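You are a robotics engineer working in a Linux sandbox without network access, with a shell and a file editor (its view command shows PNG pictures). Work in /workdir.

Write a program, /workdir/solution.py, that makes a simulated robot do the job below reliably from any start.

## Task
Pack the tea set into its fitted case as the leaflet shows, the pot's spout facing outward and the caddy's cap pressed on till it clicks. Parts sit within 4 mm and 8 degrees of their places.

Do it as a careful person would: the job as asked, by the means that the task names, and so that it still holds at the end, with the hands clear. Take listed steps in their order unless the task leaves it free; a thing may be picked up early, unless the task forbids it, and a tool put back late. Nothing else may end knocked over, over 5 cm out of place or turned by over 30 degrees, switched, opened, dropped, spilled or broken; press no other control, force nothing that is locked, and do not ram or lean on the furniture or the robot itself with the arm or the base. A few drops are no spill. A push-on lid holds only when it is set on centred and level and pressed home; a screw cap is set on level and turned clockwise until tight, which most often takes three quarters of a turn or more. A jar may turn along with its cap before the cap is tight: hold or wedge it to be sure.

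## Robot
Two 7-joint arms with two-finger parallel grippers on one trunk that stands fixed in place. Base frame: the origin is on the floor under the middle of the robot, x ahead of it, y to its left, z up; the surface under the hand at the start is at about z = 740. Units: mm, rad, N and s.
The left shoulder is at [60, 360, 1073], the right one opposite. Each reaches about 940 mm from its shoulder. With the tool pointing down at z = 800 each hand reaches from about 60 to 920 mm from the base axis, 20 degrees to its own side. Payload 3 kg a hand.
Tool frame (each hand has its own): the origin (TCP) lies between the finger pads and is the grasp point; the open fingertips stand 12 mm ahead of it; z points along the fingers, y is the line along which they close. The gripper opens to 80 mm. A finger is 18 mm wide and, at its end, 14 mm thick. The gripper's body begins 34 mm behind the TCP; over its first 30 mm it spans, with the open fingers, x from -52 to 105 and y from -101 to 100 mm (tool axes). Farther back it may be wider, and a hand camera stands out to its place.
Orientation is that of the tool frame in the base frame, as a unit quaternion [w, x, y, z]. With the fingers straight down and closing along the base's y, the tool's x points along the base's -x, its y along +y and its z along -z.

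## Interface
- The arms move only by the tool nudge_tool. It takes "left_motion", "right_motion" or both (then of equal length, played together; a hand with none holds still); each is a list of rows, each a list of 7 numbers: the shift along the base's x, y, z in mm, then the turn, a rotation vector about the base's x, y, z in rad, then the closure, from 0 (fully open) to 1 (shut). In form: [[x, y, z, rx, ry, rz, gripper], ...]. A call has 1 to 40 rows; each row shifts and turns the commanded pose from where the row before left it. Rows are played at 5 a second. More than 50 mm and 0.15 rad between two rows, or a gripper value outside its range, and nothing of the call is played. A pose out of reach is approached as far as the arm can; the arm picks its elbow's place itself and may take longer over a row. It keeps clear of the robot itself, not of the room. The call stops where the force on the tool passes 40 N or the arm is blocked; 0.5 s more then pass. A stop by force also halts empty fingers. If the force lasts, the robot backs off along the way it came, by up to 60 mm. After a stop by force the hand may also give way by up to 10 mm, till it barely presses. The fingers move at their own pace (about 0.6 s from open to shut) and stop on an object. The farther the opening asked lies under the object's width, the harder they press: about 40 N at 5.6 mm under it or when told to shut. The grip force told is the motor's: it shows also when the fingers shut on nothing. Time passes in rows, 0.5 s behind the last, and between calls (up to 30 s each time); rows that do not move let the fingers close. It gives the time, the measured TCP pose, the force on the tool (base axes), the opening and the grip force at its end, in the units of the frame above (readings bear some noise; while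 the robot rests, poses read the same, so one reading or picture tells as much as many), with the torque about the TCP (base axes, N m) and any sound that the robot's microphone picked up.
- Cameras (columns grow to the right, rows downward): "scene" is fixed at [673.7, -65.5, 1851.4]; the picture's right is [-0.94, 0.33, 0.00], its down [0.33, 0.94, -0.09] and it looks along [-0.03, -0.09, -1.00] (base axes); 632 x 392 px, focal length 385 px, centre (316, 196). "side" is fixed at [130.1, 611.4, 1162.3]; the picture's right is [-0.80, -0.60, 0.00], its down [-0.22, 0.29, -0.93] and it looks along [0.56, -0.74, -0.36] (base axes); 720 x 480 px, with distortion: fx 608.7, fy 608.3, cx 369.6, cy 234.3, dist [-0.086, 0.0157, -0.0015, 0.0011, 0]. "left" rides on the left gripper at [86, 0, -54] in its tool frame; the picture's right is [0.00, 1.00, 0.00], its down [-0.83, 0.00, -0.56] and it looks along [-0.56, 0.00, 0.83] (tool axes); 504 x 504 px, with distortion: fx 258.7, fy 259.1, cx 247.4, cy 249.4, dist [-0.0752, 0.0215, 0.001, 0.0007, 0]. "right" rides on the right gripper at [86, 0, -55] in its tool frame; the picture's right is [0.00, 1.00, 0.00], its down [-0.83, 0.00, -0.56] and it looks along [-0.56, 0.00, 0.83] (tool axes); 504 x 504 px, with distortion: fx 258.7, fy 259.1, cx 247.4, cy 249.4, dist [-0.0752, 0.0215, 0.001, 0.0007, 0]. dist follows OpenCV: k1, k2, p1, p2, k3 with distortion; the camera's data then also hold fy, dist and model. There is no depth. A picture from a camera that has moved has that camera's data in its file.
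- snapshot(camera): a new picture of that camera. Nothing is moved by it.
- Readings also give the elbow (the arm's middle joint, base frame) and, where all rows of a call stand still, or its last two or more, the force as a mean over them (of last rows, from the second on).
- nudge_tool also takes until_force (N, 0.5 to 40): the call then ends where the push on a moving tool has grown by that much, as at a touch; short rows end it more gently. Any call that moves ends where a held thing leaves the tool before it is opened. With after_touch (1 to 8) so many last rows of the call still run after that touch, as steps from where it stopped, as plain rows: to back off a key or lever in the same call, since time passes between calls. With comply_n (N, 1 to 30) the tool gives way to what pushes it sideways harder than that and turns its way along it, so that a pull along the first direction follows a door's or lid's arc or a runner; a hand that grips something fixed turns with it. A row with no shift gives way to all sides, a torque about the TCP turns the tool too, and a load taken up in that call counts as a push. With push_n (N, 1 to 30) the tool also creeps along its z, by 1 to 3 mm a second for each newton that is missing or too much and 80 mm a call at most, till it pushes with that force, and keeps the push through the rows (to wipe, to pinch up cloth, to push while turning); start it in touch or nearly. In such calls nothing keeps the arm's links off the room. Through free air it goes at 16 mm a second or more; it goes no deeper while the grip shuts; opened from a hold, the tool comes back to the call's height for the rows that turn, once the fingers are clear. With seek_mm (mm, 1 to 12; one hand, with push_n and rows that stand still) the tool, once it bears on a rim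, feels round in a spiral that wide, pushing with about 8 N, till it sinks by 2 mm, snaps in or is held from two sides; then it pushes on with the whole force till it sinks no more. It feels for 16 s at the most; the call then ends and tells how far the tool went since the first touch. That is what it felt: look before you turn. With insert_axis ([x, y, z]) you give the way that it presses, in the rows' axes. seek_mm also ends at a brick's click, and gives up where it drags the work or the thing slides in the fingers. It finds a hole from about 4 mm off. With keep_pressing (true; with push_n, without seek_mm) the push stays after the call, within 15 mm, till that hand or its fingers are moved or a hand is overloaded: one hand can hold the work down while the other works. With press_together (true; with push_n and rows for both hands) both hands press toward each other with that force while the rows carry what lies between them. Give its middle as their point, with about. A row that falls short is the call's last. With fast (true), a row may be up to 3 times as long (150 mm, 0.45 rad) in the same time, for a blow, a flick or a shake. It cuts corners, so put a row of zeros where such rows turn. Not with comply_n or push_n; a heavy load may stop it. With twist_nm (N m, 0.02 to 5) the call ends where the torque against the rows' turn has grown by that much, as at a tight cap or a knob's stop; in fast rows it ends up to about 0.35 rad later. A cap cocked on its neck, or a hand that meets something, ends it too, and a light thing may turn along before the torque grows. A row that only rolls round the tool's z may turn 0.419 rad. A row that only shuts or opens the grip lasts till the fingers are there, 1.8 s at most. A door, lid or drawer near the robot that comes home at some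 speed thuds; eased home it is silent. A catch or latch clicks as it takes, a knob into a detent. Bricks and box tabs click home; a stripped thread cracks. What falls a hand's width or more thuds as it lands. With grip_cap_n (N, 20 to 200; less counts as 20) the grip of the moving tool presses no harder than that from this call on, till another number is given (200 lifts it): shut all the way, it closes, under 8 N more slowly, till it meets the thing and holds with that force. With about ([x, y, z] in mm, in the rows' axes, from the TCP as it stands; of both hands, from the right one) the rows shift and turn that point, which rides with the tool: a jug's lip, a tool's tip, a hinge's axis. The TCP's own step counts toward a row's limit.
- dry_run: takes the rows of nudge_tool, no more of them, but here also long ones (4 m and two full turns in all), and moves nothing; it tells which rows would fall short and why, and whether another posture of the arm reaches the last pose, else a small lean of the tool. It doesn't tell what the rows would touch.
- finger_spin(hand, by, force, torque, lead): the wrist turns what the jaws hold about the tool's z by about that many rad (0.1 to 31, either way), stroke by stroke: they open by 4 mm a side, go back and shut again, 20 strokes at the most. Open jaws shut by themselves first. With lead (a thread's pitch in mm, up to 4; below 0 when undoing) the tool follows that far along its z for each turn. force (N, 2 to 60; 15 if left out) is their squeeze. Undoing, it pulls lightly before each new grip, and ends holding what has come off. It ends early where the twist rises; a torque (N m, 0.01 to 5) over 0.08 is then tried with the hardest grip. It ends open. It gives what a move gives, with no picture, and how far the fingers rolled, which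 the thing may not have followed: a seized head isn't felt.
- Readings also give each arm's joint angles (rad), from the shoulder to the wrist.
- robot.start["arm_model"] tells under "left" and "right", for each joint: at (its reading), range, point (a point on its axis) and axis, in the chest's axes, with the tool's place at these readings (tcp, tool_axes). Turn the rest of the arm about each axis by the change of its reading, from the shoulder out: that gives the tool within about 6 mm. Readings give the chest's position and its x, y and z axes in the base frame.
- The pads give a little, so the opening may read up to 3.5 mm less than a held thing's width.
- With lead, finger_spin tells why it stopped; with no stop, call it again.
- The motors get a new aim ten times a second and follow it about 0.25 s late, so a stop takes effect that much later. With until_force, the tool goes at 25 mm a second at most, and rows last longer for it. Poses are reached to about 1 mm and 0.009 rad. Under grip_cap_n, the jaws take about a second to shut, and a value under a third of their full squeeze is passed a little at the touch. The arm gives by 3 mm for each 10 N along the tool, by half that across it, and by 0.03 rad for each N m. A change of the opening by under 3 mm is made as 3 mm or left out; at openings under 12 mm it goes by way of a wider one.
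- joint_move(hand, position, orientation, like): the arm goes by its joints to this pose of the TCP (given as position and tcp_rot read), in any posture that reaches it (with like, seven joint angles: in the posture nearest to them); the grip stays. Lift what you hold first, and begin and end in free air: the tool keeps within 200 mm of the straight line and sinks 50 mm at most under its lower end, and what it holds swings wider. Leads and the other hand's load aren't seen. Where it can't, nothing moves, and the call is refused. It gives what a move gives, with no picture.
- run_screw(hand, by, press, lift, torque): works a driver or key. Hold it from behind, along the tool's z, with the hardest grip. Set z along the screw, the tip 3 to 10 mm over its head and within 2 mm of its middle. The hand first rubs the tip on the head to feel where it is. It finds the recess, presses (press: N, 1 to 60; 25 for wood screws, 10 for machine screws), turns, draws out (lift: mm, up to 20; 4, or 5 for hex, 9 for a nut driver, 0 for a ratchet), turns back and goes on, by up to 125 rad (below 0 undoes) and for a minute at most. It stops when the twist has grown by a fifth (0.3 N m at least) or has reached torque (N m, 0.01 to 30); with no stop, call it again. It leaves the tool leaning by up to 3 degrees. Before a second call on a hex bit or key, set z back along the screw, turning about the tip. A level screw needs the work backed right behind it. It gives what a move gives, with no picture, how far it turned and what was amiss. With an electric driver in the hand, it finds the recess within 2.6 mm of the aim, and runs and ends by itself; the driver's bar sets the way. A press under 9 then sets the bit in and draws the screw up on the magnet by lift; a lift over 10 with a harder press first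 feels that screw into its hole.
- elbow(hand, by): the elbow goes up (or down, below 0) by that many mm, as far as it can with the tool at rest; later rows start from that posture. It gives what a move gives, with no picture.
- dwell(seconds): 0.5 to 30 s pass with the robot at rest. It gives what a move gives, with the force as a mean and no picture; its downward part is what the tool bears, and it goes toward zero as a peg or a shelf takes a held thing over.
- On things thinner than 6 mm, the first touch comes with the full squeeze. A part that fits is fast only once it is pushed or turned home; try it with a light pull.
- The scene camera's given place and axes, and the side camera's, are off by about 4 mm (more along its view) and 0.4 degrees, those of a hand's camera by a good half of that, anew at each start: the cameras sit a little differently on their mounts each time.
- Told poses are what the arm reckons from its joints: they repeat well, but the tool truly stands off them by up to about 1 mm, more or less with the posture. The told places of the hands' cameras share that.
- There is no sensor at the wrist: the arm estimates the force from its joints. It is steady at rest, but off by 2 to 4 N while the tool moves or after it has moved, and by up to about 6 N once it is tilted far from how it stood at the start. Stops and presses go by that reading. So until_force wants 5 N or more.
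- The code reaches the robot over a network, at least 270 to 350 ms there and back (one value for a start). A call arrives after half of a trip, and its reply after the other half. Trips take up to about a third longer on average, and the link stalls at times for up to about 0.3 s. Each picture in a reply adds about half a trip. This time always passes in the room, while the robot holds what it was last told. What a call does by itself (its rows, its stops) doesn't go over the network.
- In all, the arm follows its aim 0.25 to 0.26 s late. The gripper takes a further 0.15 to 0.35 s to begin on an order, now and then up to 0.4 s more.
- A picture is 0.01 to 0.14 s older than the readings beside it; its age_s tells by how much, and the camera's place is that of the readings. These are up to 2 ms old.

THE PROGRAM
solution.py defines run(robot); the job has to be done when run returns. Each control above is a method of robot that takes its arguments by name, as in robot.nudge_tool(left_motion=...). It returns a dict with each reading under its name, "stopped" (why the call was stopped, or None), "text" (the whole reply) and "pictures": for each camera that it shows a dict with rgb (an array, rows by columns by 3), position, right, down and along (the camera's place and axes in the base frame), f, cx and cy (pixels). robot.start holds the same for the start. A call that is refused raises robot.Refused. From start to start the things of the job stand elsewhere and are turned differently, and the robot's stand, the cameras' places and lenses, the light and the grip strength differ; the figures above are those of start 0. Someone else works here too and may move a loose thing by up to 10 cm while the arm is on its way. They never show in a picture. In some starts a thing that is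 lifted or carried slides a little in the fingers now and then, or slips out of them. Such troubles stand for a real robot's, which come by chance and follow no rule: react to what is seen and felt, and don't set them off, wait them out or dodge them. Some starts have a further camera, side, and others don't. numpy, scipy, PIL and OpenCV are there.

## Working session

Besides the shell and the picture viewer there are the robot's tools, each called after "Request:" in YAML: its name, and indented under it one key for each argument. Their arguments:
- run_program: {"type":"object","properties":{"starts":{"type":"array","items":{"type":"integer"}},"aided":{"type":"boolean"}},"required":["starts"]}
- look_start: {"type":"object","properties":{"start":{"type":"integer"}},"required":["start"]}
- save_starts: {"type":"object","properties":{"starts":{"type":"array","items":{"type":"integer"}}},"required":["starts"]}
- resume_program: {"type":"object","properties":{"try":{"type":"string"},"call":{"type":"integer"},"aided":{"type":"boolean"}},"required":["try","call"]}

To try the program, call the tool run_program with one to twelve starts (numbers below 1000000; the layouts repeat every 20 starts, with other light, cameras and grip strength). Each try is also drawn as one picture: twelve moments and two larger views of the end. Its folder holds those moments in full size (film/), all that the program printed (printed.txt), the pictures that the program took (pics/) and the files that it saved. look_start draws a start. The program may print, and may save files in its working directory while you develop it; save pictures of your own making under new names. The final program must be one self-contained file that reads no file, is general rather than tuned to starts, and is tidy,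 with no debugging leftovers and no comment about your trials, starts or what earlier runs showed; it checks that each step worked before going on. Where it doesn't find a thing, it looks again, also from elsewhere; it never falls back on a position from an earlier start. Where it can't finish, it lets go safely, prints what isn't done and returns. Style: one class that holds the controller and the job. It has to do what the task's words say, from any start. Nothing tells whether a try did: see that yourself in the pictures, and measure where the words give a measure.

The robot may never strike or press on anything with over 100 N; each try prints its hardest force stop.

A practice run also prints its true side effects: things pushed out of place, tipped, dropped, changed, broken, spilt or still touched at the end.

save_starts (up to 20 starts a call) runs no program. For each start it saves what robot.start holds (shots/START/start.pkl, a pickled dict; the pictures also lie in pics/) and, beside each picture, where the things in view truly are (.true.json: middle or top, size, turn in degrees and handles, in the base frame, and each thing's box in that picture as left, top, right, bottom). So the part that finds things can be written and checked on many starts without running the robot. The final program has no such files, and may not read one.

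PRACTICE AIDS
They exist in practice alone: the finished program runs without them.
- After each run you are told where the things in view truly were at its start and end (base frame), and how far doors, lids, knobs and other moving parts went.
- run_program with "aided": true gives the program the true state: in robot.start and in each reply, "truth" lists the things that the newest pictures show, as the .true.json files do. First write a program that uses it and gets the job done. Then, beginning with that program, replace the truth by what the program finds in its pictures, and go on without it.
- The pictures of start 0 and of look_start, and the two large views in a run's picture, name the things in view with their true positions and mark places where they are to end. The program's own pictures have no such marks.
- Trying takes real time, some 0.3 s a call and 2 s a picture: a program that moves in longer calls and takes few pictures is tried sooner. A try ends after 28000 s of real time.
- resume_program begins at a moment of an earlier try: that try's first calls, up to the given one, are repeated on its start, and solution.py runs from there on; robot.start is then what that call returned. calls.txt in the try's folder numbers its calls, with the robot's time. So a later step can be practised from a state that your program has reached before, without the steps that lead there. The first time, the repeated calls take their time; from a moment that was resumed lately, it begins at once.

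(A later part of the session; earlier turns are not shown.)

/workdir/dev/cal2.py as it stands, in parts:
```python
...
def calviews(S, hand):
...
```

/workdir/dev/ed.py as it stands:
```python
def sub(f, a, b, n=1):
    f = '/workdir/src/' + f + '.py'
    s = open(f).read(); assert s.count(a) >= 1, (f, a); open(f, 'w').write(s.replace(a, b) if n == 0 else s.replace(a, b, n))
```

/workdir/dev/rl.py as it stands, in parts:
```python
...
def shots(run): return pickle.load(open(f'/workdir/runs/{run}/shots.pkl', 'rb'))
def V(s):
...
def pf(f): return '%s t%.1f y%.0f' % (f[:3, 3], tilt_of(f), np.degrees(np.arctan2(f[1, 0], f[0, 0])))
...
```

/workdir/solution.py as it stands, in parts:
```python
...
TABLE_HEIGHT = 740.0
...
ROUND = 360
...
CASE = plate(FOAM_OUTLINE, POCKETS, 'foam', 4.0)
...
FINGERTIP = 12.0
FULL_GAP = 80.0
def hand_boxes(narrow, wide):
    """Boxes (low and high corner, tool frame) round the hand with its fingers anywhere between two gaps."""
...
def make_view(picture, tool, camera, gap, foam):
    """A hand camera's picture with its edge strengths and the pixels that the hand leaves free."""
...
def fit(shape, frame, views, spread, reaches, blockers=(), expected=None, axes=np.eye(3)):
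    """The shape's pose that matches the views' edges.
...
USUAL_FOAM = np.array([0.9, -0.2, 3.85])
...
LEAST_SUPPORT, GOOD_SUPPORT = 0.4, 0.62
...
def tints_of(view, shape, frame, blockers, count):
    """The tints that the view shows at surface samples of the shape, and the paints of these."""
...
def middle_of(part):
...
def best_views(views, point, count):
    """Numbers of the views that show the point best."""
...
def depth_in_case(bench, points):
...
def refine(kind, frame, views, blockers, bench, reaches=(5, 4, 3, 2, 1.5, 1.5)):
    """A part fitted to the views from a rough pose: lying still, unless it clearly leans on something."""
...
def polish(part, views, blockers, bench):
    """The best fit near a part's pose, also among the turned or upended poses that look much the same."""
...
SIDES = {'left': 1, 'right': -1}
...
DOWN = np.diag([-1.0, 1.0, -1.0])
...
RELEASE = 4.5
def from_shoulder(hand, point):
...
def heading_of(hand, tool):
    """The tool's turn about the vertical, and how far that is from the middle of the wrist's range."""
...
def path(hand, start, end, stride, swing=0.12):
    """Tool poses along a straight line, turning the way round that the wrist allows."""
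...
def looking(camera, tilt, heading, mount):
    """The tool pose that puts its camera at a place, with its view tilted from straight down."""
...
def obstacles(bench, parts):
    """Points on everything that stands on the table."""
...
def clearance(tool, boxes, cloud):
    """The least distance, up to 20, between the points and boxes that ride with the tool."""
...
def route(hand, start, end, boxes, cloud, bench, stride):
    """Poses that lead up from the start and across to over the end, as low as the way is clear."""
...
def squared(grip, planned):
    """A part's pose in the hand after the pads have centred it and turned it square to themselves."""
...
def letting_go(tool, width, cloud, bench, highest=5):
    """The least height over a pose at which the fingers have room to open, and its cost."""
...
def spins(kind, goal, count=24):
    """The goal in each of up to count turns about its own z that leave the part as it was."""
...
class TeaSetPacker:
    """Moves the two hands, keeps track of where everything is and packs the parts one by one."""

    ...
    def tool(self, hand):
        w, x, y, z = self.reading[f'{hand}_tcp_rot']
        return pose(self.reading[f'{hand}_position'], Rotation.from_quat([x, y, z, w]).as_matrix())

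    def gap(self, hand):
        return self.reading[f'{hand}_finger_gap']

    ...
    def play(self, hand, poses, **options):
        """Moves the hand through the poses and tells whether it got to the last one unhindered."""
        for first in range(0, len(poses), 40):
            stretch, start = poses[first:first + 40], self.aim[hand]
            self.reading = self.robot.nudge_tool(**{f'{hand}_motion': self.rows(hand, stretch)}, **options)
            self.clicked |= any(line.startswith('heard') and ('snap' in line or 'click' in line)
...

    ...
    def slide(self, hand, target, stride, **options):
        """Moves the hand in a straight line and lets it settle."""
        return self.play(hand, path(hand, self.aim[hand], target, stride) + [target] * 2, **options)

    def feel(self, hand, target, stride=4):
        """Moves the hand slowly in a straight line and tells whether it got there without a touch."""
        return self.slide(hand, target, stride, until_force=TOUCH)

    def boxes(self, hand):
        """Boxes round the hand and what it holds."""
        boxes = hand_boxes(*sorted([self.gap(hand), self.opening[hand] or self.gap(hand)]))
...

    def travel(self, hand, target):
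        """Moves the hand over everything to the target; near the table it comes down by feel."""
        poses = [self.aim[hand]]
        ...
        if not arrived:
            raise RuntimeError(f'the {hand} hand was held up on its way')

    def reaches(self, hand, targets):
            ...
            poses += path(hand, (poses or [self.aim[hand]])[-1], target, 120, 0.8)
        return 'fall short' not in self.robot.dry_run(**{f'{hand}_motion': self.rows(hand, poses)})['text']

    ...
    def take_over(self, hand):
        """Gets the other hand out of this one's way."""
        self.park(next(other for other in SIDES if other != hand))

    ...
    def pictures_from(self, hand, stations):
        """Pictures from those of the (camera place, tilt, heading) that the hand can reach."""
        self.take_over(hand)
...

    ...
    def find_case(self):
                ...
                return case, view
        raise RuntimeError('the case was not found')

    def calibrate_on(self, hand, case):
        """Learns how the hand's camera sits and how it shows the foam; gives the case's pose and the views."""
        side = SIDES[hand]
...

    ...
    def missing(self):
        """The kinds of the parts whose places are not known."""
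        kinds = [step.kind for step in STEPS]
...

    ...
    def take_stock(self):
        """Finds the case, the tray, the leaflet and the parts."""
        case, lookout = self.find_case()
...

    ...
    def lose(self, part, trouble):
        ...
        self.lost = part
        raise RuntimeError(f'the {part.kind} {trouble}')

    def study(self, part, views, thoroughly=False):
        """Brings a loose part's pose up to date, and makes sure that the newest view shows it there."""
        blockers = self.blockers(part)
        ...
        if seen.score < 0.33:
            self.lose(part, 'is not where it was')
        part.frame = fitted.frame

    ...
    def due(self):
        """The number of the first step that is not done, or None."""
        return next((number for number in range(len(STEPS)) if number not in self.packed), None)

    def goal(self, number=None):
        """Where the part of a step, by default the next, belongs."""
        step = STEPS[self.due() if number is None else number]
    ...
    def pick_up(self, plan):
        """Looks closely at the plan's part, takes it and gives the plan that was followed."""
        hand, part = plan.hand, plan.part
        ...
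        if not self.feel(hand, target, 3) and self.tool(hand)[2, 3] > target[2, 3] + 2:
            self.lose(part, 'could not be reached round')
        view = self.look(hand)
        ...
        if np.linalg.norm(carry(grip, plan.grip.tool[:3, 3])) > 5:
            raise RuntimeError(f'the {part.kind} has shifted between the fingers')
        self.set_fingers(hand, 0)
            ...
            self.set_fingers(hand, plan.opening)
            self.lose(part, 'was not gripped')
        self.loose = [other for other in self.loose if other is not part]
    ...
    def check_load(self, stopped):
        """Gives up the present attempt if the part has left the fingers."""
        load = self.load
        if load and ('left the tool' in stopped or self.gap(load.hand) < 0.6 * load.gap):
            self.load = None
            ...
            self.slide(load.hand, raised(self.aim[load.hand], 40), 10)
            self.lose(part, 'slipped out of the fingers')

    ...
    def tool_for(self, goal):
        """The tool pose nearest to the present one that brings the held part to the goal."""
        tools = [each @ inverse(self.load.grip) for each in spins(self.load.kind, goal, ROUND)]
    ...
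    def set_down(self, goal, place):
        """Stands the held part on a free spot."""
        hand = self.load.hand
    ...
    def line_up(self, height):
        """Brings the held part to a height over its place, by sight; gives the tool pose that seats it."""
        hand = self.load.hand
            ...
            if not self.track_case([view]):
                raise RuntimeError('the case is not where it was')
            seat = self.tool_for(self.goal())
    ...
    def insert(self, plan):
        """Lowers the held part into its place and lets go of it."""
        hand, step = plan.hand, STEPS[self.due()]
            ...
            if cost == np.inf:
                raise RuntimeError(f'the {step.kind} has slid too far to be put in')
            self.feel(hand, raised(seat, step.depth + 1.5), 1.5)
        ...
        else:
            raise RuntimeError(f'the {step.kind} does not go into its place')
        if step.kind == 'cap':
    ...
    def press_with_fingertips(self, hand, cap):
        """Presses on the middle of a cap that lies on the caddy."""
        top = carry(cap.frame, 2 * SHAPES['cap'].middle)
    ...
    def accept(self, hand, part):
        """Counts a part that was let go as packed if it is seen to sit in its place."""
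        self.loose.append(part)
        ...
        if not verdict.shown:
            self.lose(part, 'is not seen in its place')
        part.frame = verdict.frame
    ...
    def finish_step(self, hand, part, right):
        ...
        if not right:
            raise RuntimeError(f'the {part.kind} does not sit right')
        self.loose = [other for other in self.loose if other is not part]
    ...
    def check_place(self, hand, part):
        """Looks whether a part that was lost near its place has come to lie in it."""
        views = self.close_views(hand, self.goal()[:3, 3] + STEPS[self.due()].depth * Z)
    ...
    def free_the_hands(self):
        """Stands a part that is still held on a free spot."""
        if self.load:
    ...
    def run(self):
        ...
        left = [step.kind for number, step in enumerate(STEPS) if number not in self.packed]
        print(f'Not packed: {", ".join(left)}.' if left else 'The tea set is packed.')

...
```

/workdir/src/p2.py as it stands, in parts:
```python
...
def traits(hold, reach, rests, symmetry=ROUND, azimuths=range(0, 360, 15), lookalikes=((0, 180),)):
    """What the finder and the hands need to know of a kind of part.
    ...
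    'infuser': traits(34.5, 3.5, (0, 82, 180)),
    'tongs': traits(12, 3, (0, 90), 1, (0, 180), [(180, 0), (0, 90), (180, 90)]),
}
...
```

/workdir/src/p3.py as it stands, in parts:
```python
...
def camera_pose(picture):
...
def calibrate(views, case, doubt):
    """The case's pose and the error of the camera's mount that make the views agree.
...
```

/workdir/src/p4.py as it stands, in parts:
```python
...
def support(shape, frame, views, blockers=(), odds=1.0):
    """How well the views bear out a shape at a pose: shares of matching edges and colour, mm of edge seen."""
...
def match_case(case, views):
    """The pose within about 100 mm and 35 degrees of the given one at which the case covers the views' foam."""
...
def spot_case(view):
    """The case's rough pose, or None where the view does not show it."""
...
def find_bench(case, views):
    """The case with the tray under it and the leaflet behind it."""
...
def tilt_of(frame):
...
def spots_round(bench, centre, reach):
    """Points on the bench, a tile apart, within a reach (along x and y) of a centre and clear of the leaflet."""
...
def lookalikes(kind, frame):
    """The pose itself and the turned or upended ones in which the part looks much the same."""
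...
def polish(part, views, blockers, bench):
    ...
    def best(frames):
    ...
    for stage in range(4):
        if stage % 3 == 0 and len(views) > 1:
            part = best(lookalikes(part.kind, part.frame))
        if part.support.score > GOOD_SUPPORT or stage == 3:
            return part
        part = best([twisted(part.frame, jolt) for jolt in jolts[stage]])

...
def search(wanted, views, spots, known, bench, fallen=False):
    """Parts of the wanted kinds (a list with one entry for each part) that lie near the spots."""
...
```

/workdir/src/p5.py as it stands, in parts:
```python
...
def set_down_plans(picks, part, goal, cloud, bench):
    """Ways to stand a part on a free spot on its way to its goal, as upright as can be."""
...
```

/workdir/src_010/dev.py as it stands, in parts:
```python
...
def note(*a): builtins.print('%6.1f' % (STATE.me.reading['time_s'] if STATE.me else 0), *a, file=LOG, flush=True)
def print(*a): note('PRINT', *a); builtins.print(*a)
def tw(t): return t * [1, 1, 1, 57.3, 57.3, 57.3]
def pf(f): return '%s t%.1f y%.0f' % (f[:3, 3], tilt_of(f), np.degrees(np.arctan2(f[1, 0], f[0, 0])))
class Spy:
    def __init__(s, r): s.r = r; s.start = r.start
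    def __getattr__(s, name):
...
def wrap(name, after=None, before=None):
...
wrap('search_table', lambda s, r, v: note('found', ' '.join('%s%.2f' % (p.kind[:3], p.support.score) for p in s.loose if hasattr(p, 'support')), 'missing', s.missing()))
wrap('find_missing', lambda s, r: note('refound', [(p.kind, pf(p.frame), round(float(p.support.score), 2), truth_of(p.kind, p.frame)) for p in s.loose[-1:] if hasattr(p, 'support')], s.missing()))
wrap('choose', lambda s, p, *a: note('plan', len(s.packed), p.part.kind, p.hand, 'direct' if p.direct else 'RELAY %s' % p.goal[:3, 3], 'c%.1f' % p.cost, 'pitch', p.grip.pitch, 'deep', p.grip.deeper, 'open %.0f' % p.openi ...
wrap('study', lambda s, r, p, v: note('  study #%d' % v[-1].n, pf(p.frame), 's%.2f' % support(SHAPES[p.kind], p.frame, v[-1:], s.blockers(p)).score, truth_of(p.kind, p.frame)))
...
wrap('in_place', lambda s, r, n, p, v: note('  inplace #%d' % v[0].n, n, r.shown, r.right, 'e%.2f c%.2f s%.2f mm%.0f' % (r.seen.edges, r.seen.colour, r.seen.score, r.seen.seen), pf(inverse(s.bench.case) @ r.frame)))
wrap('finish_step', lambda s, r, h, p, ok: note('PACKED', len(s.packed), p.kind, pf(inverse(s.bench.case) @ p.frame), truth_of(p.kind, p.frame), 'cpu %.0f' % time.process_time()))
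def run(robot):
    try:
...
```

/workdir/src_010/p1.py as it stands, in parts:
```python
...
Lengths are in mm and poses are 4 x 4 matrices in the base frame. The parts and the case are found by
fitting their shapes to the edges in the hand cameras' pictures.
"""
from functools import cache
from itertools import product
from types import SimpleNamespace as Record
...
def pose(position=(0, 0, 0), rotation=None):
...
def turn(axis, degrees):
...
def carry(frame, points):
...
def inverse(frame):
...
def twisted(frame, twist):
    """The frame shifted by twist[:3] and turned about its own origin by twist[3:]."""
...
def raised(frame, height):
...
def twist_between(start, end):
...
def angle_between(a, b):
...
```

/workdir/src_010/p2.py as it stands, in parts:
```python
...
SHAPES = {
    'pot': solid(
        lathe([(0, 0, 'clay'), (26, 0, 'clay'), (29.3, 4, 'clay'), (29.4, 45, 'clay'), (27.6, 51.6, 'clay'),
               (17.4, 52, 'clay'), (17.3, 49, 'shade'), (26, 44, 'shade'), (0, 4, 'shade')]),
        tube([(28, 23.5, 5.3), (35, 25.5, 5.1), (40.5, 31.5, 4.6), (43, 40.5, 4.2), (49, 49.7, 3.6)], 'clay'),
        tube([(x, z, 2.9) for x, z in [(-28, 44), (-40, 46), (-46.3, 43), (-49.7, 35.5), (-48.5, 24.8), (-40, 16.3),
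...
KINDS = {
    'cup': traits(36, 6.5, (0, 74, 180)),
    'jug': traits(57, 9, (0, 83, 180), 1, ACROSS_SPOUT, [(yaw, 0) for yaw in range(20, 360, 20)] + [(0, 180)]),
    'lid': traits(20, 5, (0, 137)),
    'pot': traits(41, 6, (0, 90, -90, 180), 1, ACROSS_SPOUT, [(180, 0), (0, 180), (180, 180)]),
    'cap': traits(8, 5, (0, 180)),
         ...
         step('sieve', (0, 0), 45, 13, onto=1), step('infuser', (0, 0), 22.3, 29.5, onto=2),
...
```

View /workdir/view/a.jpg

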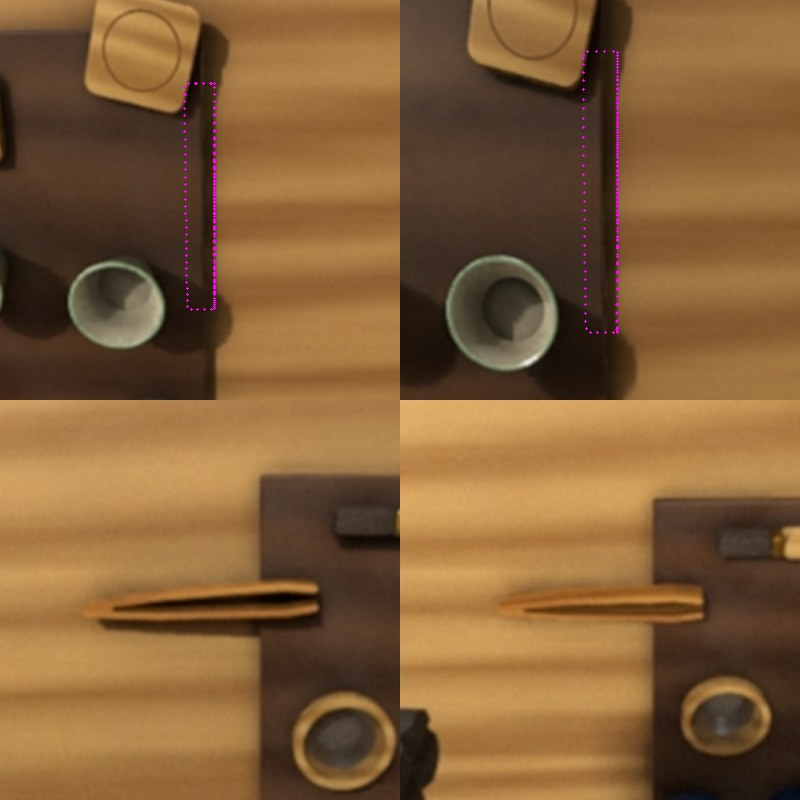

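```bash
cd /workdir && python3 - <<'EOF'
exec(open('dev/ed.py').read())
sub('p2', "'tongs': traits(12, 3, (0, 90), 1, (0, 180), [(180, 0), (0, 90), (180, 90)]),", "'tongs': traits(12, 3, (0,), 1, (0, 180), [(180, 0)]),")
sub('p4', """        if stage % 3 == 0 and len(views) > 1:
            part = best(lookalikes(part.kind, part.frame))
""", """        if stage % 3 == 0 and len(views) > 1:
            part = best(lookalikes(part.kind, part.frame))
        if stage % 3 == 0 and part.kind in ('tongs', 'brush'):
            part = best([part.frame @ pose(shift * X) for shift in (-24, -16, -8, 8, 16, 24)])
""")
EOF
cat > dev/reg.py <<'EOF'
"""search regression from the first shots of runs: reg.py PREFIX..."""
import sys; __name__='x'
exec(open('/workdir/dev/cal2.py').read())
import time
def stock(run):
    S = shots(run); n = next(i for i, s in enumerate(S) if s['parts']); case = spot_case(V(S[0])); views = []; T = {}
    for s in S[:n]:
        for t in s['truth'] or []: T[(t['name'], tuple(np.round(np.array(t['centre']) / 5)))] = t
    for hand, doubt in (('right', (100, 100, 2)), ('left', (1, 1, 1))):
        pre, post = calviews(S, hand)
        case, err = calibrate([V(S[i]) for i in pre], case, doubt)
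        def W(i): return V({**S[i], 'camera': camera_pose(S[i]['pic']) @ err})
        close = [W(i) for i in post]; views += [W(i) for i in range(post[-1] + 1, n) if S[i]['hand'] == hand]
    return find_bench(case, close + views + [V(S[0])]), views, list(T.values())
def judge(parts, T):
    out = []
    for p in parts:
        k, f = p.kind, p.frame; m = carry(f, SHAPES[k].middle * Z); C = [t for t in T if t['name'].endswith(k)]
        if C:
            t = min(C, key=lambda t: np.linalg.norm(m - t['centre'])); e = np.linalg.norm(m - t['centre'])
            dy = (np.degrees(np.arctan2(f[1, 0], f[0, 0])) - t['yaw'] + 180 + 180 * (k == 'pot')) % 360 - 180 if KINDS[k].symmetry == 1 else 0
            if e > 4 or abs(tilt_of(f) - t['tilt']) > 6 or 8 < abs(dy): out.append('%s %s s%.2f | %s t%s dy%.0f' % (k, pf(f), p.support.score, t['centre'], t['tilt'], dy))
    return out
if sys.argv[0].endswith('reg.py'):
  for d in sorted(sum((glob.glob(f'/workdir/runs/{p}') for p in sys.argv[1:]), [])):
    bench, views, T = stock(d.split('/')[-1]); t = time.time()
    found = search([s.kind for s in STEPS], views, spots_round(bench, bench.tray[:2, 3] - (35, 0), (306, 612)), [], bench)
    w = sorted(found, key=lambda p: p.support.score)[:3]
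    print(d.split('/')[-1], len(found), '%.0fs' % (time.time() - t), ' '.join('%s%.2f' % (p.kind[:3], p.support.score) for p in w), judge(found, T), flush=True)
EOF
(OMP_NUM_THREADS=1 python3 dev/reg.py '010_start[0-4]' > /tmp/a.txt 2>&1 &  OMP_NUM_THREADS=1 python3 dev/reg.py '010_start[5-9]' > /tmp/b.txt 2>&1; wait); cat /tmp/a.txt /tmp/b.txt
```

```text
010_start0 17 25s inf0.58 pot0.62 cup0.68 []
010_start1 17 22s inf0.69 ton0.71 cup0.71 []
010_start2 17 24s inf0.67 cup0.73 cup0.74 []
010_start3 17 29s ton0.53 inf0.58 cup0.65 ['tongs [ 518.  -529.3  739.1] t9.8 y-15 s0.53 | [520.0, -527.0, 747.0] t0 dy0']
010_start4 17 23s ton0.66 inf0.70 cad0.71 []
010_start5 17 25s inf0.61 sie0.65 bru0.66 []
010_start6 17 24s inf0.49 pot0.64 cup0.64 []
010_start7 17 26s inf0.53 cup0.71 cup0.72 []
010_start8 17 29s ton0.49 inf0.59 cup0.64 []
010_start9 17 25s inf0.56 cup0.67 pot0.69 []
```

```bash
cd /workdir && cat > src/p6.py <<'EOF'
# ---------------------------------------------------------------- the job

# Camera places (offset from the case's top for the left hand, tilt, heading) for the first looks at the case.
CASE_LOOKS = [((-60, 0, 230), 15, 0), ((-150, 0, 170), 40, 0), ((-30, 110, 180), 30, -80), ((-70, -90, 180), 30, 45)]
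# Camera offsets (x, y) for the left hand's half of the table, and others for looking again.
SURVEYS = [[(-10, 230), (-10, 430), (-110, 430), (-110, 230), (-210, 230), (-210, 430)],
           [(-260, 80), (-120, 80), (20, 140), (40, 330), (30, 520), (-150, 560), (-160, 330), (-290, 330)]]
LOOKOUTS = [((450, -60, 1140), 0), ((430, -220, 1170), 20), ((380, 60, 1200), 0), ((500, 0, 1200), -20)]
SURVEY_HEIGHT = 235.0
PARKING = np.array([400.0, 440.0, 1080.0])
TOUCH = 7.0
SQUEEZE = 40.0
PRESS_STROKES = (9, 13, 17, 21)
ATTEMPTS = 14


class TeaSetPacker:
    """Moves the two hands, keeps track of where everything is and packs the parts one by one."""

    def __init__(self, robot):
        self.robot, self.reading = robot, robot.start
        self.opening = dict.fromkeys(SIDES, FULL_GAP)
        self.mount = {hand: inverse(self.tool(hand)) @ camera_pose(robot.start['pictures'][hand]) for hand in SIDES}
        self.mount_error = {hand: pose() for hand in SIDES}
        self.foam = dict.fromkeys(SIDES, USUAL_FOAM)
        self.bench = None
        self.loose, self.lost, self.packed = [], [], {}
        self.load = None
        self.stock_taken = self.clicked = self.inspection_due = False

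    # -- moving

    def tool(self, hand):
        w, x, y, z = self.reading[f'{hand}_tcp_rot']
        return pose(self.reading[f'{hand}_position'], Rotation.from_quat([x, y, z, w]).as_matrix())

    def gap(self, hand):
        return self.reading[f'{hand}_finger_gap']

    def rows(self, hand, poses):
        closure = float(np.clip(1 - self.opening[hand] / FULL_GAP, 0, 1))
        return [[*twist_between(a, b).tolist(), closure] for a, b in zip([self.tool(hand)] + poses, poses)]

    def play(self, hand, poses, **options):
        """Moves the hand through the poses and tells whether it got to the last one unhindered."""
        rows = self.rows(hand, poses)
        for first in range(0, len(rows), 40):
            self.reading = self.robot.nudge_tool(**{f'{hand}_motion': rows[first:first + 40]}, **options)
            self.clicked |= any(line.startswith('heard') and ('snap' in line or 'click' in line)
                                for line in self.reading['text'].splitlines())
            stopped = self.reading['stopped']
            self.check_load(stopped or '')
            if stopped:
                return False
        miss = twist_between(self.tool(hand), poses[-1])
        return np.linalg.norm(miss[:3]) < 5 and np.linalg.norm(miss[3:]) < 0.04

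    def slide(self, hand, target, stride, **options):
        """Moves the hand in a straight line and lets it settle."""
        return self.play(hand, path(hand, self.tool(hand), target, stride) + [target] * 2, **options)

    def feel(self, hand, target, stride=4):
        """Moves the hand slowly in a straight line and tells whether it got there without a touch."""
        return self.slide(hand, target, stride, until_force=TOUCH)

    def lift(self, hand, height, stride=8):
        self.slide(hand, raised(self.tool(hand), height), stride)

    def boxes(self, hand):
        """Boxes round the hand and what it holds."""
        boxes = hand_boxes(*sorted([self.gap(hand), self.opening[hand] or self.gap(hand)]))
        if self.load and self.load.hand == hand:
            corners = carry(self.load.grip, SHAPES[self.load.kind].corners)
            boxes = np.concatenate([boxes, [[corners.min(0), corners.max(0)]]])
        return boxes

    def travel(self, hand, target):
        """Moves the hand over everything to the target; near the table it comes down by feel."""
        poses = [self.tool(hand)]
        if self.bench:
            stride = 30 if self.load else 45
            poses = route(hand, poses[0], target, self.boxes(hand), self.cloud(), self.bench, stride)
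        if target[2, 3] < min(poses[-1][2, 3] - 1, CASE_TOP + 100):
            arrived = self.play(hand, poses + poses[-1:]) and self.feel(hand, target, 5)
        else:
            arrived = self.play(hand, poses + path(hand, poses[-1], target, 30) + [target] * 2)
        if not arrived:
            raise RuntimeError(f'the {hand} hand was held up on its way')

    def reaches(self, hand, targets):
        poses = []
        for target in targets:
            poses += path(hand, (poses or [self.tool(hand)])[-1], target, 120, 0.8)
        return 'fall short' not in self.robot.dry_run(**{f'{hand}_motion': self.rows(hand, poses)})['text']

    def set_fingers(self, hand, opening):
        self.opening[hand] = opening
        self.play(hand, [self.tool(hand)], grip_cap_n=SQUEEZE)

    def park(self, hand):
        parking = pose(PARKING * [1, SIDES[hand], 1], DOWN)
        if np.linalg.norm(twist_between(self.tool(hand), parking)) > 6:
            self.travel(hand, parking)

    def take_over(self, hand):
        """Gets the other hand out of this one's way."""
        self.park(next(other for other in SIDES if other != hand))

    def nearest_hand(self, point):
        return min(SIDES, key=lambda hand: np.linalg.norm(from_shoulder(hand, point)))

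    # -- looking

    def view_of(self, hand, picture):
        camera = camera_pose(picture)
        return make_view(picture, camera @ inverse(self.mount[hand]), camera @ self.mount_error[hand], self.gap(hand),
                         self.foam[hand])

    def picture(self, hand):
        return self.robot.snapshot(camera=hand)['pictures'][hand]

    def look(self, hand):
        return self.view_of(hand, self.picture(hand))

    def pictures_from(self, hand, stations):
        """Pictures from those of the (camera place, tilt, heading) that the hand can reach."""
        self.take_over(hand)
        self.opening[hand] = FULL_GAP
        for camera, tilt, heading in stations:
            tool = looking(np.array(camera, float), tilt, heading, self.mount[hand])
            clear = not self.bench or clearance(tool, self.boxes(hand), self.cloud()) > 15
            if clear and self.reaches(hand, [tool]):
                self.travel(hand, tool)
                yield self.picture(hand)

    def views_from(self, hand, stations):
        return [self.view_of(hand, picture) for picture in self.pictures_from(hand, stations)]

    def close_views(self, hand, point):
        """Views of a point from near by, from two sides."""
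        stations = [(point + turn(Z, heading) @ (-110, 0, 150), 36, heading)
                    for heading in np.array([0, -60, 45, -120, 90]) * SIDES[hand]]
        return [self.view_of(hand, picture) for picture in islice(self.pictures_from(hand, stations), 2)]

    def survey(self, hand, offsets):
        return self.views_from(hand, [(self.bench.case[:3, 3] + (x, y * SIDES[hand], SURVEY_HEIGHT), 23, 0)
                                      for x, y in offsets])

    # -- knowing where things are

    def parts(self, without=None):
        return [part for part in [*self.packed.values(), *self.loose] if part is not without]

    def cloud(self, without=None):
        return obstacles(self.bench, self.parts(without))

    def blockers(self, without=None):
        return [(SHAPES[part.kind], part.frame) for part in self.parts(without)] + [(CASE, self.bench.case)]

    def missing(self):
        """The kinds of the parts whose places are not known."""
        kinds = [step.kind for step in STEPS]
        for part in self.parts() + ([self.load] if self.load else []):
            kinds.remove(part.kind)
        return kinds

    def find_case(self):
        for picture in self.pictures_from('right', [(camera, 22, heading) for camera, heading in LOOKOUTS]):
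            view = self.view_of('right', picture)
            case = spot_case(view)
            if case is not None:
                return case, view
        raise RuntimeError('the case was not found')

    def calibrate_on(self, hand, case, doubt):
        """Learns how the hand's camera sits and how it shows the foam; gives the case's pose and the views."""
        side, self.mount_error[hand] = SIDES[hand], pose()
        pictures = list(self.pictures_from(hand, [(case[:3, 3] + np.array(offset) * [1, side, 1], tilt, heading * side)
                                                  for offset, tilt, heading in CASE_LOOKS]))
        views = [self.view_of(hand, picture) for picture in pictures]
        case, self.mount_error[hand] = calibrate(views, case, doubt)
        if len(views) < 2 or support(CASE, case, views).edges < 0.55:
            raise RuntimeError(f'the {hand} camera does not show the case clearly')
        tints = [tints_of(view, CASE, case, (), 200)[0] + view.foam for view in views]
        self.foam[hand] = np.median(np.vstack(tints), 0)
        return case, [self.view_of(hand, picture) for picture in pictures]

    def take_stock(self):
        """Finds the case, the tray, the leaflet and the parts."""
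        case, lookout = self.find_case()
        views = []
        for hand, doubt in (('right', (100, 100, 2)), ('left', (1, 1, 1))):
            case, close = self.calibrate_on(hand, case, doubt)
            self.bench = find_bench(case, close + views + [lookout])
            views += self.survey(hand, SURVEYS[0])
        self.bench = find_bench(case, close + views + [lookout])
        self.search_table(views)
        self.stock_taken = True

    def search_table(self, views, fallen=False):
        spots = spots_round(self.bench, self.bench.tray[:2, 3] - (35, 0), (306, 612))
        self.loose += search(self.missing(), views, spots, self.parts(), self.bench, fallen)

    def search_near(self, point):
        """Looks round a point for the missing parts, whether they stand or lie on something."""
        top = np.r_[point[:2], CASE_TOP + SURVEY_HEIGHT - 25]
        views = self.views_from(self.nearest_hand(point), [(top + (x, y, 0), tilt, 0) for x, y, tilt in
                                                           ((-150, 0, 28), (-60, 85, 20), (0, 0, 12), (-60, -85, 20))])
        self.track_case(views)
        for fallen, reach in ((False, 162), (True, 126)):
            if views and self.missing():
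                spots = spots_round(self.bench, point[:2], (reach, reach))
                found = search(self.missing(), views, spots, self.parts(), self.bench, fallen)
                self.loose += [part for part in found if part.support.score > 0.5 - 0.05 * fallen]

    def find_missing(self):
        """Looks for the parts whose places are not known: where they were last seen, then all over the table."""
        while self.lost:
            part = self.lost.pop()
            if part.kind == STEPS[self.due()].kind and np.linalg.norm((middle_of(part) - self.goal()[:3, 3])[:2]) < 60:
                self.check_place(self.nearest_hand(middle_of(part)), part)
            if part.kind in self.missing():
                self.search_near(middle_of(part))
        views = []
        for offsets in SURVEYS:
            if self.missing():
                views += [view for hand in SIDES for view in self.survey(hand, offsets)]
                self.track_case(views)
                self.search_table(views)
        for y in (-75, 75):
            if self.missing():
                self.search_near(carry(self.bench.case, (0, y, 0)))
        if self.missing():
            self.search_table(views, fallen=True)

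    def track_case(self, views):
        """Brings the case's pose, and with it those of the packed parts, up to date; tells whether it shows."""
        old, blockers = self.bench.case, self.blockers()[:-1]
        if self.load:
            blockers.append((SHAPES[self.load.kind], views[0].tool @ self.load.grip))
        for moved in (False, True):
            if support(CASE, old, views, blockers).seen < 150:
                break
            start = match_case(old, views) if moved else old
            case = fit(CASE, start, views, (5, 5, 0.1, 1e-4, 1e-4, 2.5), (5, 4, 2, 1.5), blockers)
            if support(CASE, case, views, blockers).edges > 0.45:
                for part in self.packed.values():
                    part.frame = case @ inverse(old) @ part.frame
                self.bench.case = case
                return True
        return False

    def forget(self, part):
        """Notes that a part has to be looked for anew."""
        self.loose = [other for other in self.loose if other is not part]
        self.lost.append(part)

    def lose(self, part, trouble):
        """Gives up the present attempt, to look for a part anew."""
        self.forget(part)
        raise RuntimeError(f'the {part.kind} {trouble}')

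    def study(self, part, views, thoroughly=False):
        """Brings a loose part's pose up to date, and makes sure that the newest view shows it there."""
        blockers = self.blockers(part)
        fitted = refine(part.kind, part.frame, views, blockers, self.bench)
        if thoroughly:
            fitted = polish(fitted, views, blockers, self.bench)
        if support(SHAPES[part.kind], fitted.frame, views[-1:], blockers).score < 0.33:
            self.lose(part, 'is not where it was')
        part.frame = fitted.frame

    def check_neighbours(self, part, view):
        for other in self.loose:
            if other is not part and np.linalg.norm(middle_of(other) - middle_of(part)) < 200:
                blockers = self.blockers(other)
                if support(SHAPES[other.kind], other.frame, [view], blockers).seen > 4 * SHAPES[other.kind].radius:
                    if refine(other.kind, other.frame, [view], blockers, self.bench).support.score < 0.25:
                        self.lose(other, 'is not where it was')

    # -- picking up

    def due(self):
        """The number of the first step that is not done, or None."""
        return next((number for number in range(len(STEPS)) if number not in self.packed), None)

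    def goal(self, number=None):
        """Where the part of a step, by default the next, belongs."""
        step = STEPS[self.due() if number is None else number]
        if step.onto is None:
            return self.bench.case @ step.frame
        goal = self.goal(step.onto) @ step.frame
        goal[:2, 3] = carry(self.packed[step.onto].frame, step.frame[:3, 3])[:2]
        return goal

    def first_in_reach(self, options):
        """The best of the plans that its arm can carry out, or None."""
        options = sorted(options, key=lambda plan: plan.cost)
        for rank in sorted({int(1.3 ** power) - 1 for power in range(30)}):
            if rank < len(options):
                plan = options[rank]
                self.take_over(plan.hand)
                if self.reaches(plan.hand, [raised(plan.pick, 90), plan.pick, raised(plan.pick, 90),
                                            raised(plan.place, 80), plan.place]):
                    return plan
        return None

    def choose(self, parts, hands=tuple(SIDES)):
        """The best plan for any of the parts, or None."""
        due = [part for part in parts if part.kind == STEPS[self.due()].kind]
        for planner, candidates in ((direct_plans, due), (relay_plans, parts)):
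            plan = self.first_in_reach(plan for part in candidates
                                       for plan in planner(part, self.goal(), hands, self.cloud(part), self.bench))
            if plan:
                return plan
        return None

    def look_over(self, plan):
        """Views of the plan's part from above; one that has a front and a back is seen from two sides."""
        hand, hover, views = plan.hand, raised(plan.pick, 100), []
        self.opening[hand] = FULL_GAP
        aside = pose(hover[:3, 3], turn(Z, -np.copysign(70, heading_of(hand, hover)[1])) @ DOWN
                     @ turn(Z, -heading_of(hand, hover)[0]))
        if KINDS[plan.part.kind].symmetry == 1 or tilt_of(plan.part.frame) > 3:
            if clearance(aside, self.boxes(hand), self.cloud()) > 15 and self.reaches(hand, [aside, hover]):
                self.travel(hand, aside)
                views.append(self.look(hand))
        self.travel(hand, hover)
        return views + [self.look(hand)]

    def pick_up(self, plan):
        """Looks closely at the plan's part, takes it and gives the plan that was followed."""
        hand, part = plan.hand, plan.part
        views = self.look_over(plan)
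        self.check_neighbours(part, views[-1])
        self.study(part, views, thoroughly=True)
        plan = self.choose([part], [hand])
        if not plan:
            raise RuntimeError(f'the {hand} hand has no way to move the {part.kind}')
        self.opening[hand] = plan.opening
        top = carry(part.frame, SHAPES[part.kind].corners)[:, 2].max()
        self.travel(hand, raised(plan.pick, max(top + 2 * FINGERTIP - plan.pick[2, 3], 30)))
        views.append(self.look(hand))
        self.study(part, views)
        target = part.frame @ plan.grip.tool
        self.feel(hand, raised(target, self.tool(hand)[2, 3] - target[2, 3]))
        if not self.feel(hand, target, 3) and self.tool(hand)[2, 3] > target[2, 3] + 2:
            self.lose(part, 'could not be reached round')
        view = self.look(hand)
        self.study(part, [view])
        grip = inverse(view.tool) @ part.frame
        if np.linalg.norm(carry(grip, plan.grip.tool[:3, 3])) > 5:
            raise RuntimeError(f'the {part.kind} has shifted between the fingers')
        self.set_fingers(hand, 0)
        self.play(hand, [self.tool(hand)] * 2)
        if not -5 < self.gap(hand) - plan.grip.width < 2.5:
            self.set_fingers(hand, plan.opening)
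            self.lose(part, 'was not gripped')
        self.loose = [other for other in self.loose if other is not part]
        self.load = Record(kind=part.kind, hand=hand, grip=squared(grip, plan.grip.tool), gap=self.gap(hand))
        self.lift(hand, 24)
        return plan

    def held_part(self):
        return Record(kind=self.load.kind, frame=self.tool(self.load.hand) @ self.load.grip)

    def check_load(self, stopped):
        """Gives up the present attempt if the part has left the fingers."""
        load = self.load
        if load and ('left the tool' in stopped or self.gap(load.hand) < 0.6 * load.gap):
            part, self.load = self.held_part(), None
            self.lift(load.hand, 40)
            self.lose(part, 'slipped out of the fingers')

    def track_load(self, view):
        """Brings the held part's pose in the hand up to date; tells whether the view shows it."""
        load, shape = self.load, SHAPES[self.load.kind]

        def fitted(twist, spread):
            start = view.tool @ twisted(pose(), twist) @ load.grip
            frame = fit(shape, start, [view], spread, (7, 5, 3, 2, 1.5, 1.5), axes=view.tool[:3, :3])
            return support(shape, frame, [view]).edges, frame

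        score, frame = fitted(np.zeros(6), (1.5, 0.3, 0.4, 0.2, 0.4, 1))
        for x, z, pitch in product((0, -5, 5), (0, 5), (0, -0.2, 0.2)):
            other = fitted(np.array([x, 0, z, 0, pitch, 0]), (5, 0.5, 4, 1, 8, 3))
            if other[0] > score + 0.06:
                score, frame = other
            if score > GOOD_SUPPORT:
                break
        if score > 0.3:
            load.grip = inverse(view.tool) @ frame
        return score > 0.3

    # -- putting down

    def tool_for(self, goal):
        """The tool pose nearest to the present one that brings the held part to the goal."""
        tools = [each @ inverse(self.load.grip) for each in spins(self.load.kind, goal, ROUND)]
        present = self.tool(self.load.hand)
        return max(tools, key=lambda tool: np.sum(tool[:3, :3] * present[:3, :3]))

    def let_go(self, play):
        """Opens the fingers a little and lifts the hand off the part, which it gives."""
        part, hand, self.load = self.held_part(), self.load.hand, None
        self.loose.append(part)
        self.set_fingers(hand, min(max(self.gap(hand) + play, 13), FULL_GAP))
        self.play(hand, [self.tool(hand)])
        self.feel(hand, raised(self.tool(hand), 32), 5)
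        return part

    def set_down(self, plan):
        """Stands the held part on a free spot."""
        hand = plan.hand
        self.travel(hand, raised(plan.place, 25))
        seen = self.track_load(self.look(hand))
        target = self.tool_for(plan.goal)
        self.feel(hand, raised(target, 10))
        self.feel(hand, raised(target, -1.5), 1.5)
        part = self.let_go(12)
        if not seen or tilt_of(part.frame) > 4:
            self.forget(part)

    def free_the_hands(self):
        """Stands a part that is still held on a free spot."""
        if self.load:
            hand = self.load.hand
            self.lift(hand, max(CASE_TOP + 70 - self.tool(hand)[2, 3], 1))
            grip = Record(tool=inverse(self.load.grip), width=self.load.gap)
            held = Record(hand=hand, pick=self.tool(hand), cost=0, grip=grip)
            plan = self.first_in_reach(set_down_plans([held], self.held_part(), self.goal(), self.cloud(), self.bench))
            if not plan:
                raise RuntimeError(f'there is no free spot for the {self.load.kind}')
            self.set_down(plan)

    def line_up(self, height):
        """Brings the held part to a height over its place, by sight; gives the tool pose that seats it."""
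        hand = self.load.hand
        for _ in range(5):
            view = self.look(hand)
            if not self.track_load(view):
                raise RuntimeError(f'the {self.load.kind} does not sit in the fingers as it should')
            if not self.track_case([view]):
                raise RuntimeError('the case is not where it was')
            seat = self.tool_for(self.goal())
            error = twist_between(view.tool, raised(seat, height))
            if np.linalg.norm(error[:2]) < 0.7 and abs(error[2]) < 3 and np.linalg.norm(error[3:]) < 0.015:
                break
            if np.linalg.norm(error[:2]) > 12:
                self.travel(hand, raised(seat, height + 10))
            else:
                self.feel(hand, raised(seat, height), 3)
        return seat

    def insert(self, plan):
        """Lowers the held part into its place and lets go of it."""
        hand, step = plan.hand, STEPS[self.due()]
        self.travel(hand, raised(plan.place, step.depth + 14))
        for shift in ((0, 0), (0, 0), (1, 0), (-1, 0), (0, 1), (0, -1)):
            seat = pose((*shift, 0)) @ self.line_up(step.depth + 4)
            drop, cost = letting_go(seat, self.load.gap + 1, self.cloud(), self.bench, 8)
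            if cost == np.inf:
                raise RuntimeError(f'the {step.kind} has slid too far to be put in')
            self.feel(hand, raised(seat, step.depth + 1.5), 1.5)
            self.feel(hand, raised(seat, drop - 0.5), 2)
            left = self.tool(hand)[2, 3] - seat[2, 3]
            if left < drop + 2.5 or step.kind == 'cap' and left < step.depth - 4:
                break
            self.slide(hand, raised(seat, step.depth + 4), 6)
        else:
            raise RuntimeError(f'the {step.kind} does not go into its place')
        if step.kind == 'cap':
            self.press(hand)
            self.feel(hand, raised(seat, -0.5), 2)
        return self.let_go(RELEASE)

    def press(self, hand):
        """Presses straight down from a touch in brief strokes, each deeper than the last, till the cap clicks."""
        self.clicked, touch = False, self.tool(hand)
        for depth in PRESS_STROKES:
            low, high = raised(touch, -depth), raised(touch, 2)
            stroke = path(hand, self.tool(hand), low, 5) + [low] + path(hand, low, high, 12) + [high]
            if not self.play(hand, stroke) or self.clicked:
                break

    def press_with_fingertips(self, hand, cap):
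        """Presses on the middle of a cap that lies on the caddy."""
        top = carry(cap.frame, 2 * SHAPES['cap'].middle)
        touching = pose(top + FINGERTIP * Z, turn(Z, heading_of(hand, self.tool(hand))[0]) @ DOWN)
        self.set_fingers(hand, 16)
        self.travel(hand, raised(touching, 14))
        self.feel(hand, raised(touching, -6), 1.5)
        self.press(hand)
        self.lift(hand, 60, 12)

    # -- checking

    def in_place(self, number, part, views):
        """Fits a part to views of a step's place; tells whether they show it there and how well it sits."""
        shape, blockers = SHAPES[part.kind], self.blockers(part)
        goal = max(spins(part.kind, self.goal(number), ROUND), key=lambda each: np.sum(each * part.frame))
        starts = [each for each in lookalikes(part.kind, goal) if tilt_of(each) < 90]
        frames = [fit(shape, start, views, (2, 2, 2, 2, 2, 4), (5, 4, 3, 2, 1.5, 1.5), blockers) for start in starts]
        fits = [(support(shape, frame, views, blockers, 1.0 if frame is frames[0] else 0.92), frame) for frame in frames]
        seen, frame = max(fits, key=lambda each: each[0].score)
        error = twist_between(goal @ pose(shape.middle * Z), frame @ pose(shape.middle * Z))
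        twins = [other for other in self.parts(part) if other.kind == part.kind]
        shown = seen.edges > 0.35 and all(np.linalg.norm(other.frame[:3, 3] - frame[:3, 3]) > 4 for other in twins)
        centred = np.linalg.norm(error[:2]) < 3.2 and np.degrees(np.linalg.norm(error[3:])) < 7
        return Record(frame=frame, seen=seen, shown=shown, centred=centred,
                      right=centred and np.linalg.norm(error[:3]) < 3.5)

    def accept(self, hand, part):
        """Counts a part that was let go as packed if it is seen to sit in its place."""
        self.opening[hand] = FULL_GAP
        self.lift(hand, 45, 15)
        views = [self.look(hand)]
        if KINDS[part.kind].symmetry == 1:
            views += self.close_views(hand, middle_of(part))
        self.track_case(views)
        verdict = self.in_place(self.due(), part, views)
        if not verdict.shown:
            self.lose(part, 'is not seen in its place')
        self.finish_step(hand, part, verdict)

    def check_place(self, hand, part):
        """Looks whether a part that was lost near its place has come to lie in it."""
        views = self.close_views(hand, carry(self.goal(), SHAPES[part.kind].middle))
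        self.track_case(views)
        verdict = self.in_place(self.due(), part, views)
        if verdict.shown and verdict.seen.score > 0.4:
            self.loose.append(part)
            self.finish_step(hand, part, verdict)

    def finish_step(self, hand, part, verdict):
        part.frame, done = verdict.frame, verdict.right
        if part.kind == 'cap':
            if verdict.centred and not self.clicked:
                self.press_with_fingertips(hand, part)
            done = self.clicked
        if not done:
            raise RuntimeError(f'the {part.kind} does not sit right')
        self.loose = [other for other in self.loose if other is not part]
        self.packed[self.due()] = part
        self.inspection_due |= part.kind == 'cap' or self.due() is None

    def inspect(self):
        """Looks whether the packed parts that lie uppermost still sit right; those that don't are due again."""
        halves = [carry(self.bench.case, (0, y, 10)) for y in (-70, 70)]
        views = [view for point in halves for view in self.close_views(self.nearest_hand(point), point)]
        if not self.track_case(views):
            raise RuntimeError('the case is not where it was')
        places = {number: self.goal(number)[:2, 3] for number in self.packed}
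        for number, place in places.items():
            part = self.packed[number]
            covered = any(later > number and np.linalg.norm(other - place) < 10 for later, other in places.items())
            if not covered and part.kind != 'cap':
                verdict = self.in_place(number, part, [views[k] for k in best_views(views, middle_of(part), 3)])
                if not (verdict.shown and verdict.right):
                    print(f'The {part.kind} no longer sits right.')
                    self.lost.append(self.packed.pop(number))
        self.inspection_due = False

    # -- the job

    def pack_next(self):
        """Moves a part for the next step of the leaflet, or first one that lies on the case."""
        parts = ([part for part in self.loose if depth_in_case(self.bench, [middle_of(part)])[0] > -10]
                 or [part for part in self.loose if part.kind == STEPS[self.due()].kind])
        if not parts:
            raise RuntimeError(f'the {STEPS[self.due()].kind} was not found')
        plan = self.choose(parts)
        if not plan:
            self.lose(parts[0], 'can not be moved from where it seems to lie')
        plan = self.pick_up(plan)
        if plan.direct:
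            self.accept(plan.hand, self.insert(plan))
        else:
            self.set_down(plan)

    def advance(self):
        """Does whatever has to come next."""
        if not self.stock_taken:
            self.take_stock()
        self.free_the_hands()
        if self.inspection_due:
            self.inspect()
        if self.due() is not None and (self.lost or STEPS[self.due()].kind in self.missing()):
            self.find_missing()
        if self.due() is not None and not self.inspection_due:
            self.pack_next()

    def put_down_here(self):
        """Lowers a part that is still held till it touches something, and lets go of it."""
        if self.load:
            hand, lowest = self.load.hand, carry(self.held_part().frame, SHAPES[self.load.kind].corners)[:, 2].min()
            self.feel(hand, raised(self.tool(hand), TABLE_HEIGHT - lowest), 3)
            self.let_go(12)

    def attempt(self, action, *arguments):
        try:
            action(*arguments)
        except (RuntimeError, self.robot.Refused) as trouble:
            print(f'Setback: {trouble}.')

    def run(self):
        most, attempts = 0, 0
        while (self.due() is not None or self.inspection_due) and attempts < ATTEMPTS:
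            self.attempt(self.advance)
            attempts = 0 if len(self.packed) > most else attempts + 1
            most = max(most, len(self.packed))
        self.attempt(self.free_the_hands)
        self.attempt(self.put_down_here)
        for hand in SIDES:
            self.attempt(self.park, hand)
        left = [step.kind for number, step in enumerate(STEPS) if number not in self.packed]
        if left:
            print(f'Not packed: {", ".join(left)}.')
        else:
            print('The tea set is packed' + (', but the last look at it failed.' if self.inspection_due else '.'))


def run(robot):
    TeaSetPacker(robot).run()
EOF
sed -i 's/^from itertools import product/from itertools import islice, product/' src/p1.py
python3 - <<'EOF'
s=open('/workdir/src/dev.py').read()
s=s.replace("def print(*a): note('PRINT', *a); builtins.print(*a)","def print(*a):\n    note('PRINT', *a)\n    if 'packed' in a[0]: builtins.print(*a)")
s=s.replace("def __init__(s, r): s.r = r; s.start = r.start","def __init__(s, r): s.r = r; s.start = r.start; s.Refused = r.Refused")
s=s.replace("wrap('choose', lambda s, p, *a: note(","wrap('choose', lambda s, p, *a: p and note(").replace("'pitch', p.grip.pitch, 'deep', p.grip.deeper, ","'lean %.0f %.0f' % (angle_between(p.pick[:3, 2], -Z), angle_between(p.place[:3, 2], -Z)), 'tilt %.0f %.0f' % (tilt_of(p.part.frame), tilt_of(p.goal)), 'w%.0f' % p.grip.width, ")
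s=s.replace("wrap('finish_step', lambda s, r, h, p, ok:","wrap('finish_step', lambda s, r, h, p, v:")
s=s.replace("wrap('find_missing'","wrap('search_near', lambda s, r, p: note('  near', p, '#%d' % (len(SHOTS) - 1), s.missing()))\nwrap('press', lambda s, r, h: note('  pressed', s.clicked, s.reading[h + '_wrist_force']))\nwrap('find_missing'")
a=s.index('def run(robot):')
s=s[:a]+'''STATES = {}
def b_advance(s): STATES[STATE.calls] = pickle.dumps({k: v for k, v in vars(s).items() if k not in ('robot', 'reading')}); note('-- attempt at call', STATE.calls)
wrap('advance', None, b_advance)
_travel = TeaSetPacker.travel
def stress_travel(self, hand, target):
    key = self.due()
    if self.load and STRESS and key not in STATE.stressed and np.linalg.norm((target - self.tool(hand))[:2, 3]) > 60:
        STATE.stressed.add(key)
        if STATE.rng.random() < STRESS and self.load.kind in STRESS_KINDS:
            poses = route(hand, self.tool(hand), target, self.boxes(hand), self.cloud(), self.bench, 30)
            rows = self.rows(hand, poses)[-40:] if len(poses) <= 40 else None
            if rows:
                k = max(int(len(rows) * STATE.rng.uniform(0.3, 1.0)) - 2, 1)
                for r in rows[k:]: r[6] = float(1 - min(self.gap(hand) + 12, 80) / 80)
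                self.reading = self.robot.nudge_tool(**{hand + '_motion': rows[:k + 4] + [[0] * 6 + [rows[-1][6]]] * 2})
                note('DROP', self.load.kind, self.tool(hand)[:3, 3], 'row', k, 'of', len(rows), 'case', carry(inverse(self.bench.case), self.tool(hand)[:3, 3]))
                self.check_load('left the tool')
    return _travel(self, hand, target)
TeaSetPacker.travel = stress_travel
def run(robot):
    STATE.stressed = set(); STATE.rng = np.random.default_rng(int(abs(robot.start['left_position'][0]) * 10))
    try:
        if robot.start['time_s'] > 1:
            me = TeaSetPacker.__new__(TeaSetPacker); me.robot, me.reading = Spy(robot), robot.start
            vars(me).update(pickle.loads(RESUME)); STATE.calls = RESUME_CALL; STATE.stressed.add(me.due())
        else:
            me = TeaSetPacker(Spy(robot))
        me.run()
    except BaseException:
        note(traceback.format_exc()); raise
    finally:
        pickle.dump(SHOTS, open('shots.pkl', 'wb')); pickle.dump(STATES, open('states.pkl', 'wb'))
'''
open('/workdir/src/dev.py','w').write(s)
EOF
cat > build.sh <<'EOF'
#!/bin/sh
# build.sh [dev [STRESS [RUN CALL]]]
cd /workdir; cat src/p[1-6].py > solution.py
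if [ "$1" = dev ]; then
  cat src/dev.py >> solution.py
  echo "STRESS = ${2:-0}; STRESS_KINDS = '${KINDS:-caddy jug pot sieve infuser lid cap cup saucer tongs brush}'.split()" >> solution.py
  [ -n "$3" ] && python3 -c "
import pickle; print('RESUME_CALL = $4; RESUME =', repr(pickle.load(open('/workdir/runs/$3/states.pkl','rb'))[$4]))" >> solution.py
fi
python3 -c "import solution" && rm -f log.txt; wc -l solution.py
EOF
./build.sh dev; python3 -m pyflakes solution.py 2>/dev/null | head; awk 'length>120{print FILENAME": "FNR}' src/p[1-6].py; python3 - <<'EOF'
exec(open('/workdir/dev/rl.py').read())
for h in (-100,0,40,130):
    hover=pose((500,200,900),turn(Z,h)@turn(Y,20)@DOWN); hd,tw=heading_of('left',hover)
    aside = pose(hover[:3, 3], turn(Z, -np.copysign(70, tw)) @ DOWN @ turn(Z, -hd))
    print(hd,tw,heading_of('left',aside))
EOF
```

```text
1831 solution.py
src/p6.py: 504
-100.00000000000001 -35.01689347810003 (np.float64(-30.000000000000014), np.float64(34.98310652189997))
-1.4210854715202004e-14 64.98310652189997 (np.float64(-70.00000000000001), np.float64(-5.01689347810003))
39.999999999999986 104.98310652189997 (np.float64(-30.000000000000014), np.float64(34.98310652189997))
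-230.0 -165.01689347810003 (np.float64(-159.99999999999994), np.float64(-95.01689347809997))
```

```bash
cd /workdir && python3 - <<'EOF'
exec(open('dev/ed.py').read())
sub('p6', """        aside = pose(hover[:3, 3], turn(Z, -np.copysign(70, heading_of(hand, hover)[1])) @ DOWN
                     @ turn(Z, -heading_of(hand, hover)[0]))
""", """        heading, twist = heading_of(hand, hover)
        aside = pose(hover[:3, 3], turn(Z, heading - np.copysign(70, twist)) @ DOWN)
""")
sub('p6', """        fits = [(support(shape, frame, views, blockers, 1.0 if frame is frames[0] else 0.92), frame) for frame in frames]
        seen, frame = max(fits, key=lambda each: each[0].score)
""", """        fits = [(support(shape, frame, views, blockers, 0.92 if k else 1.0), frame) for k, frame in enumerate(frames)]
        seen, frame = max(fits, key=lambda each: each[0].score)
""")
EOF
./build.sh dev
```

```text
1831 solution.py
```

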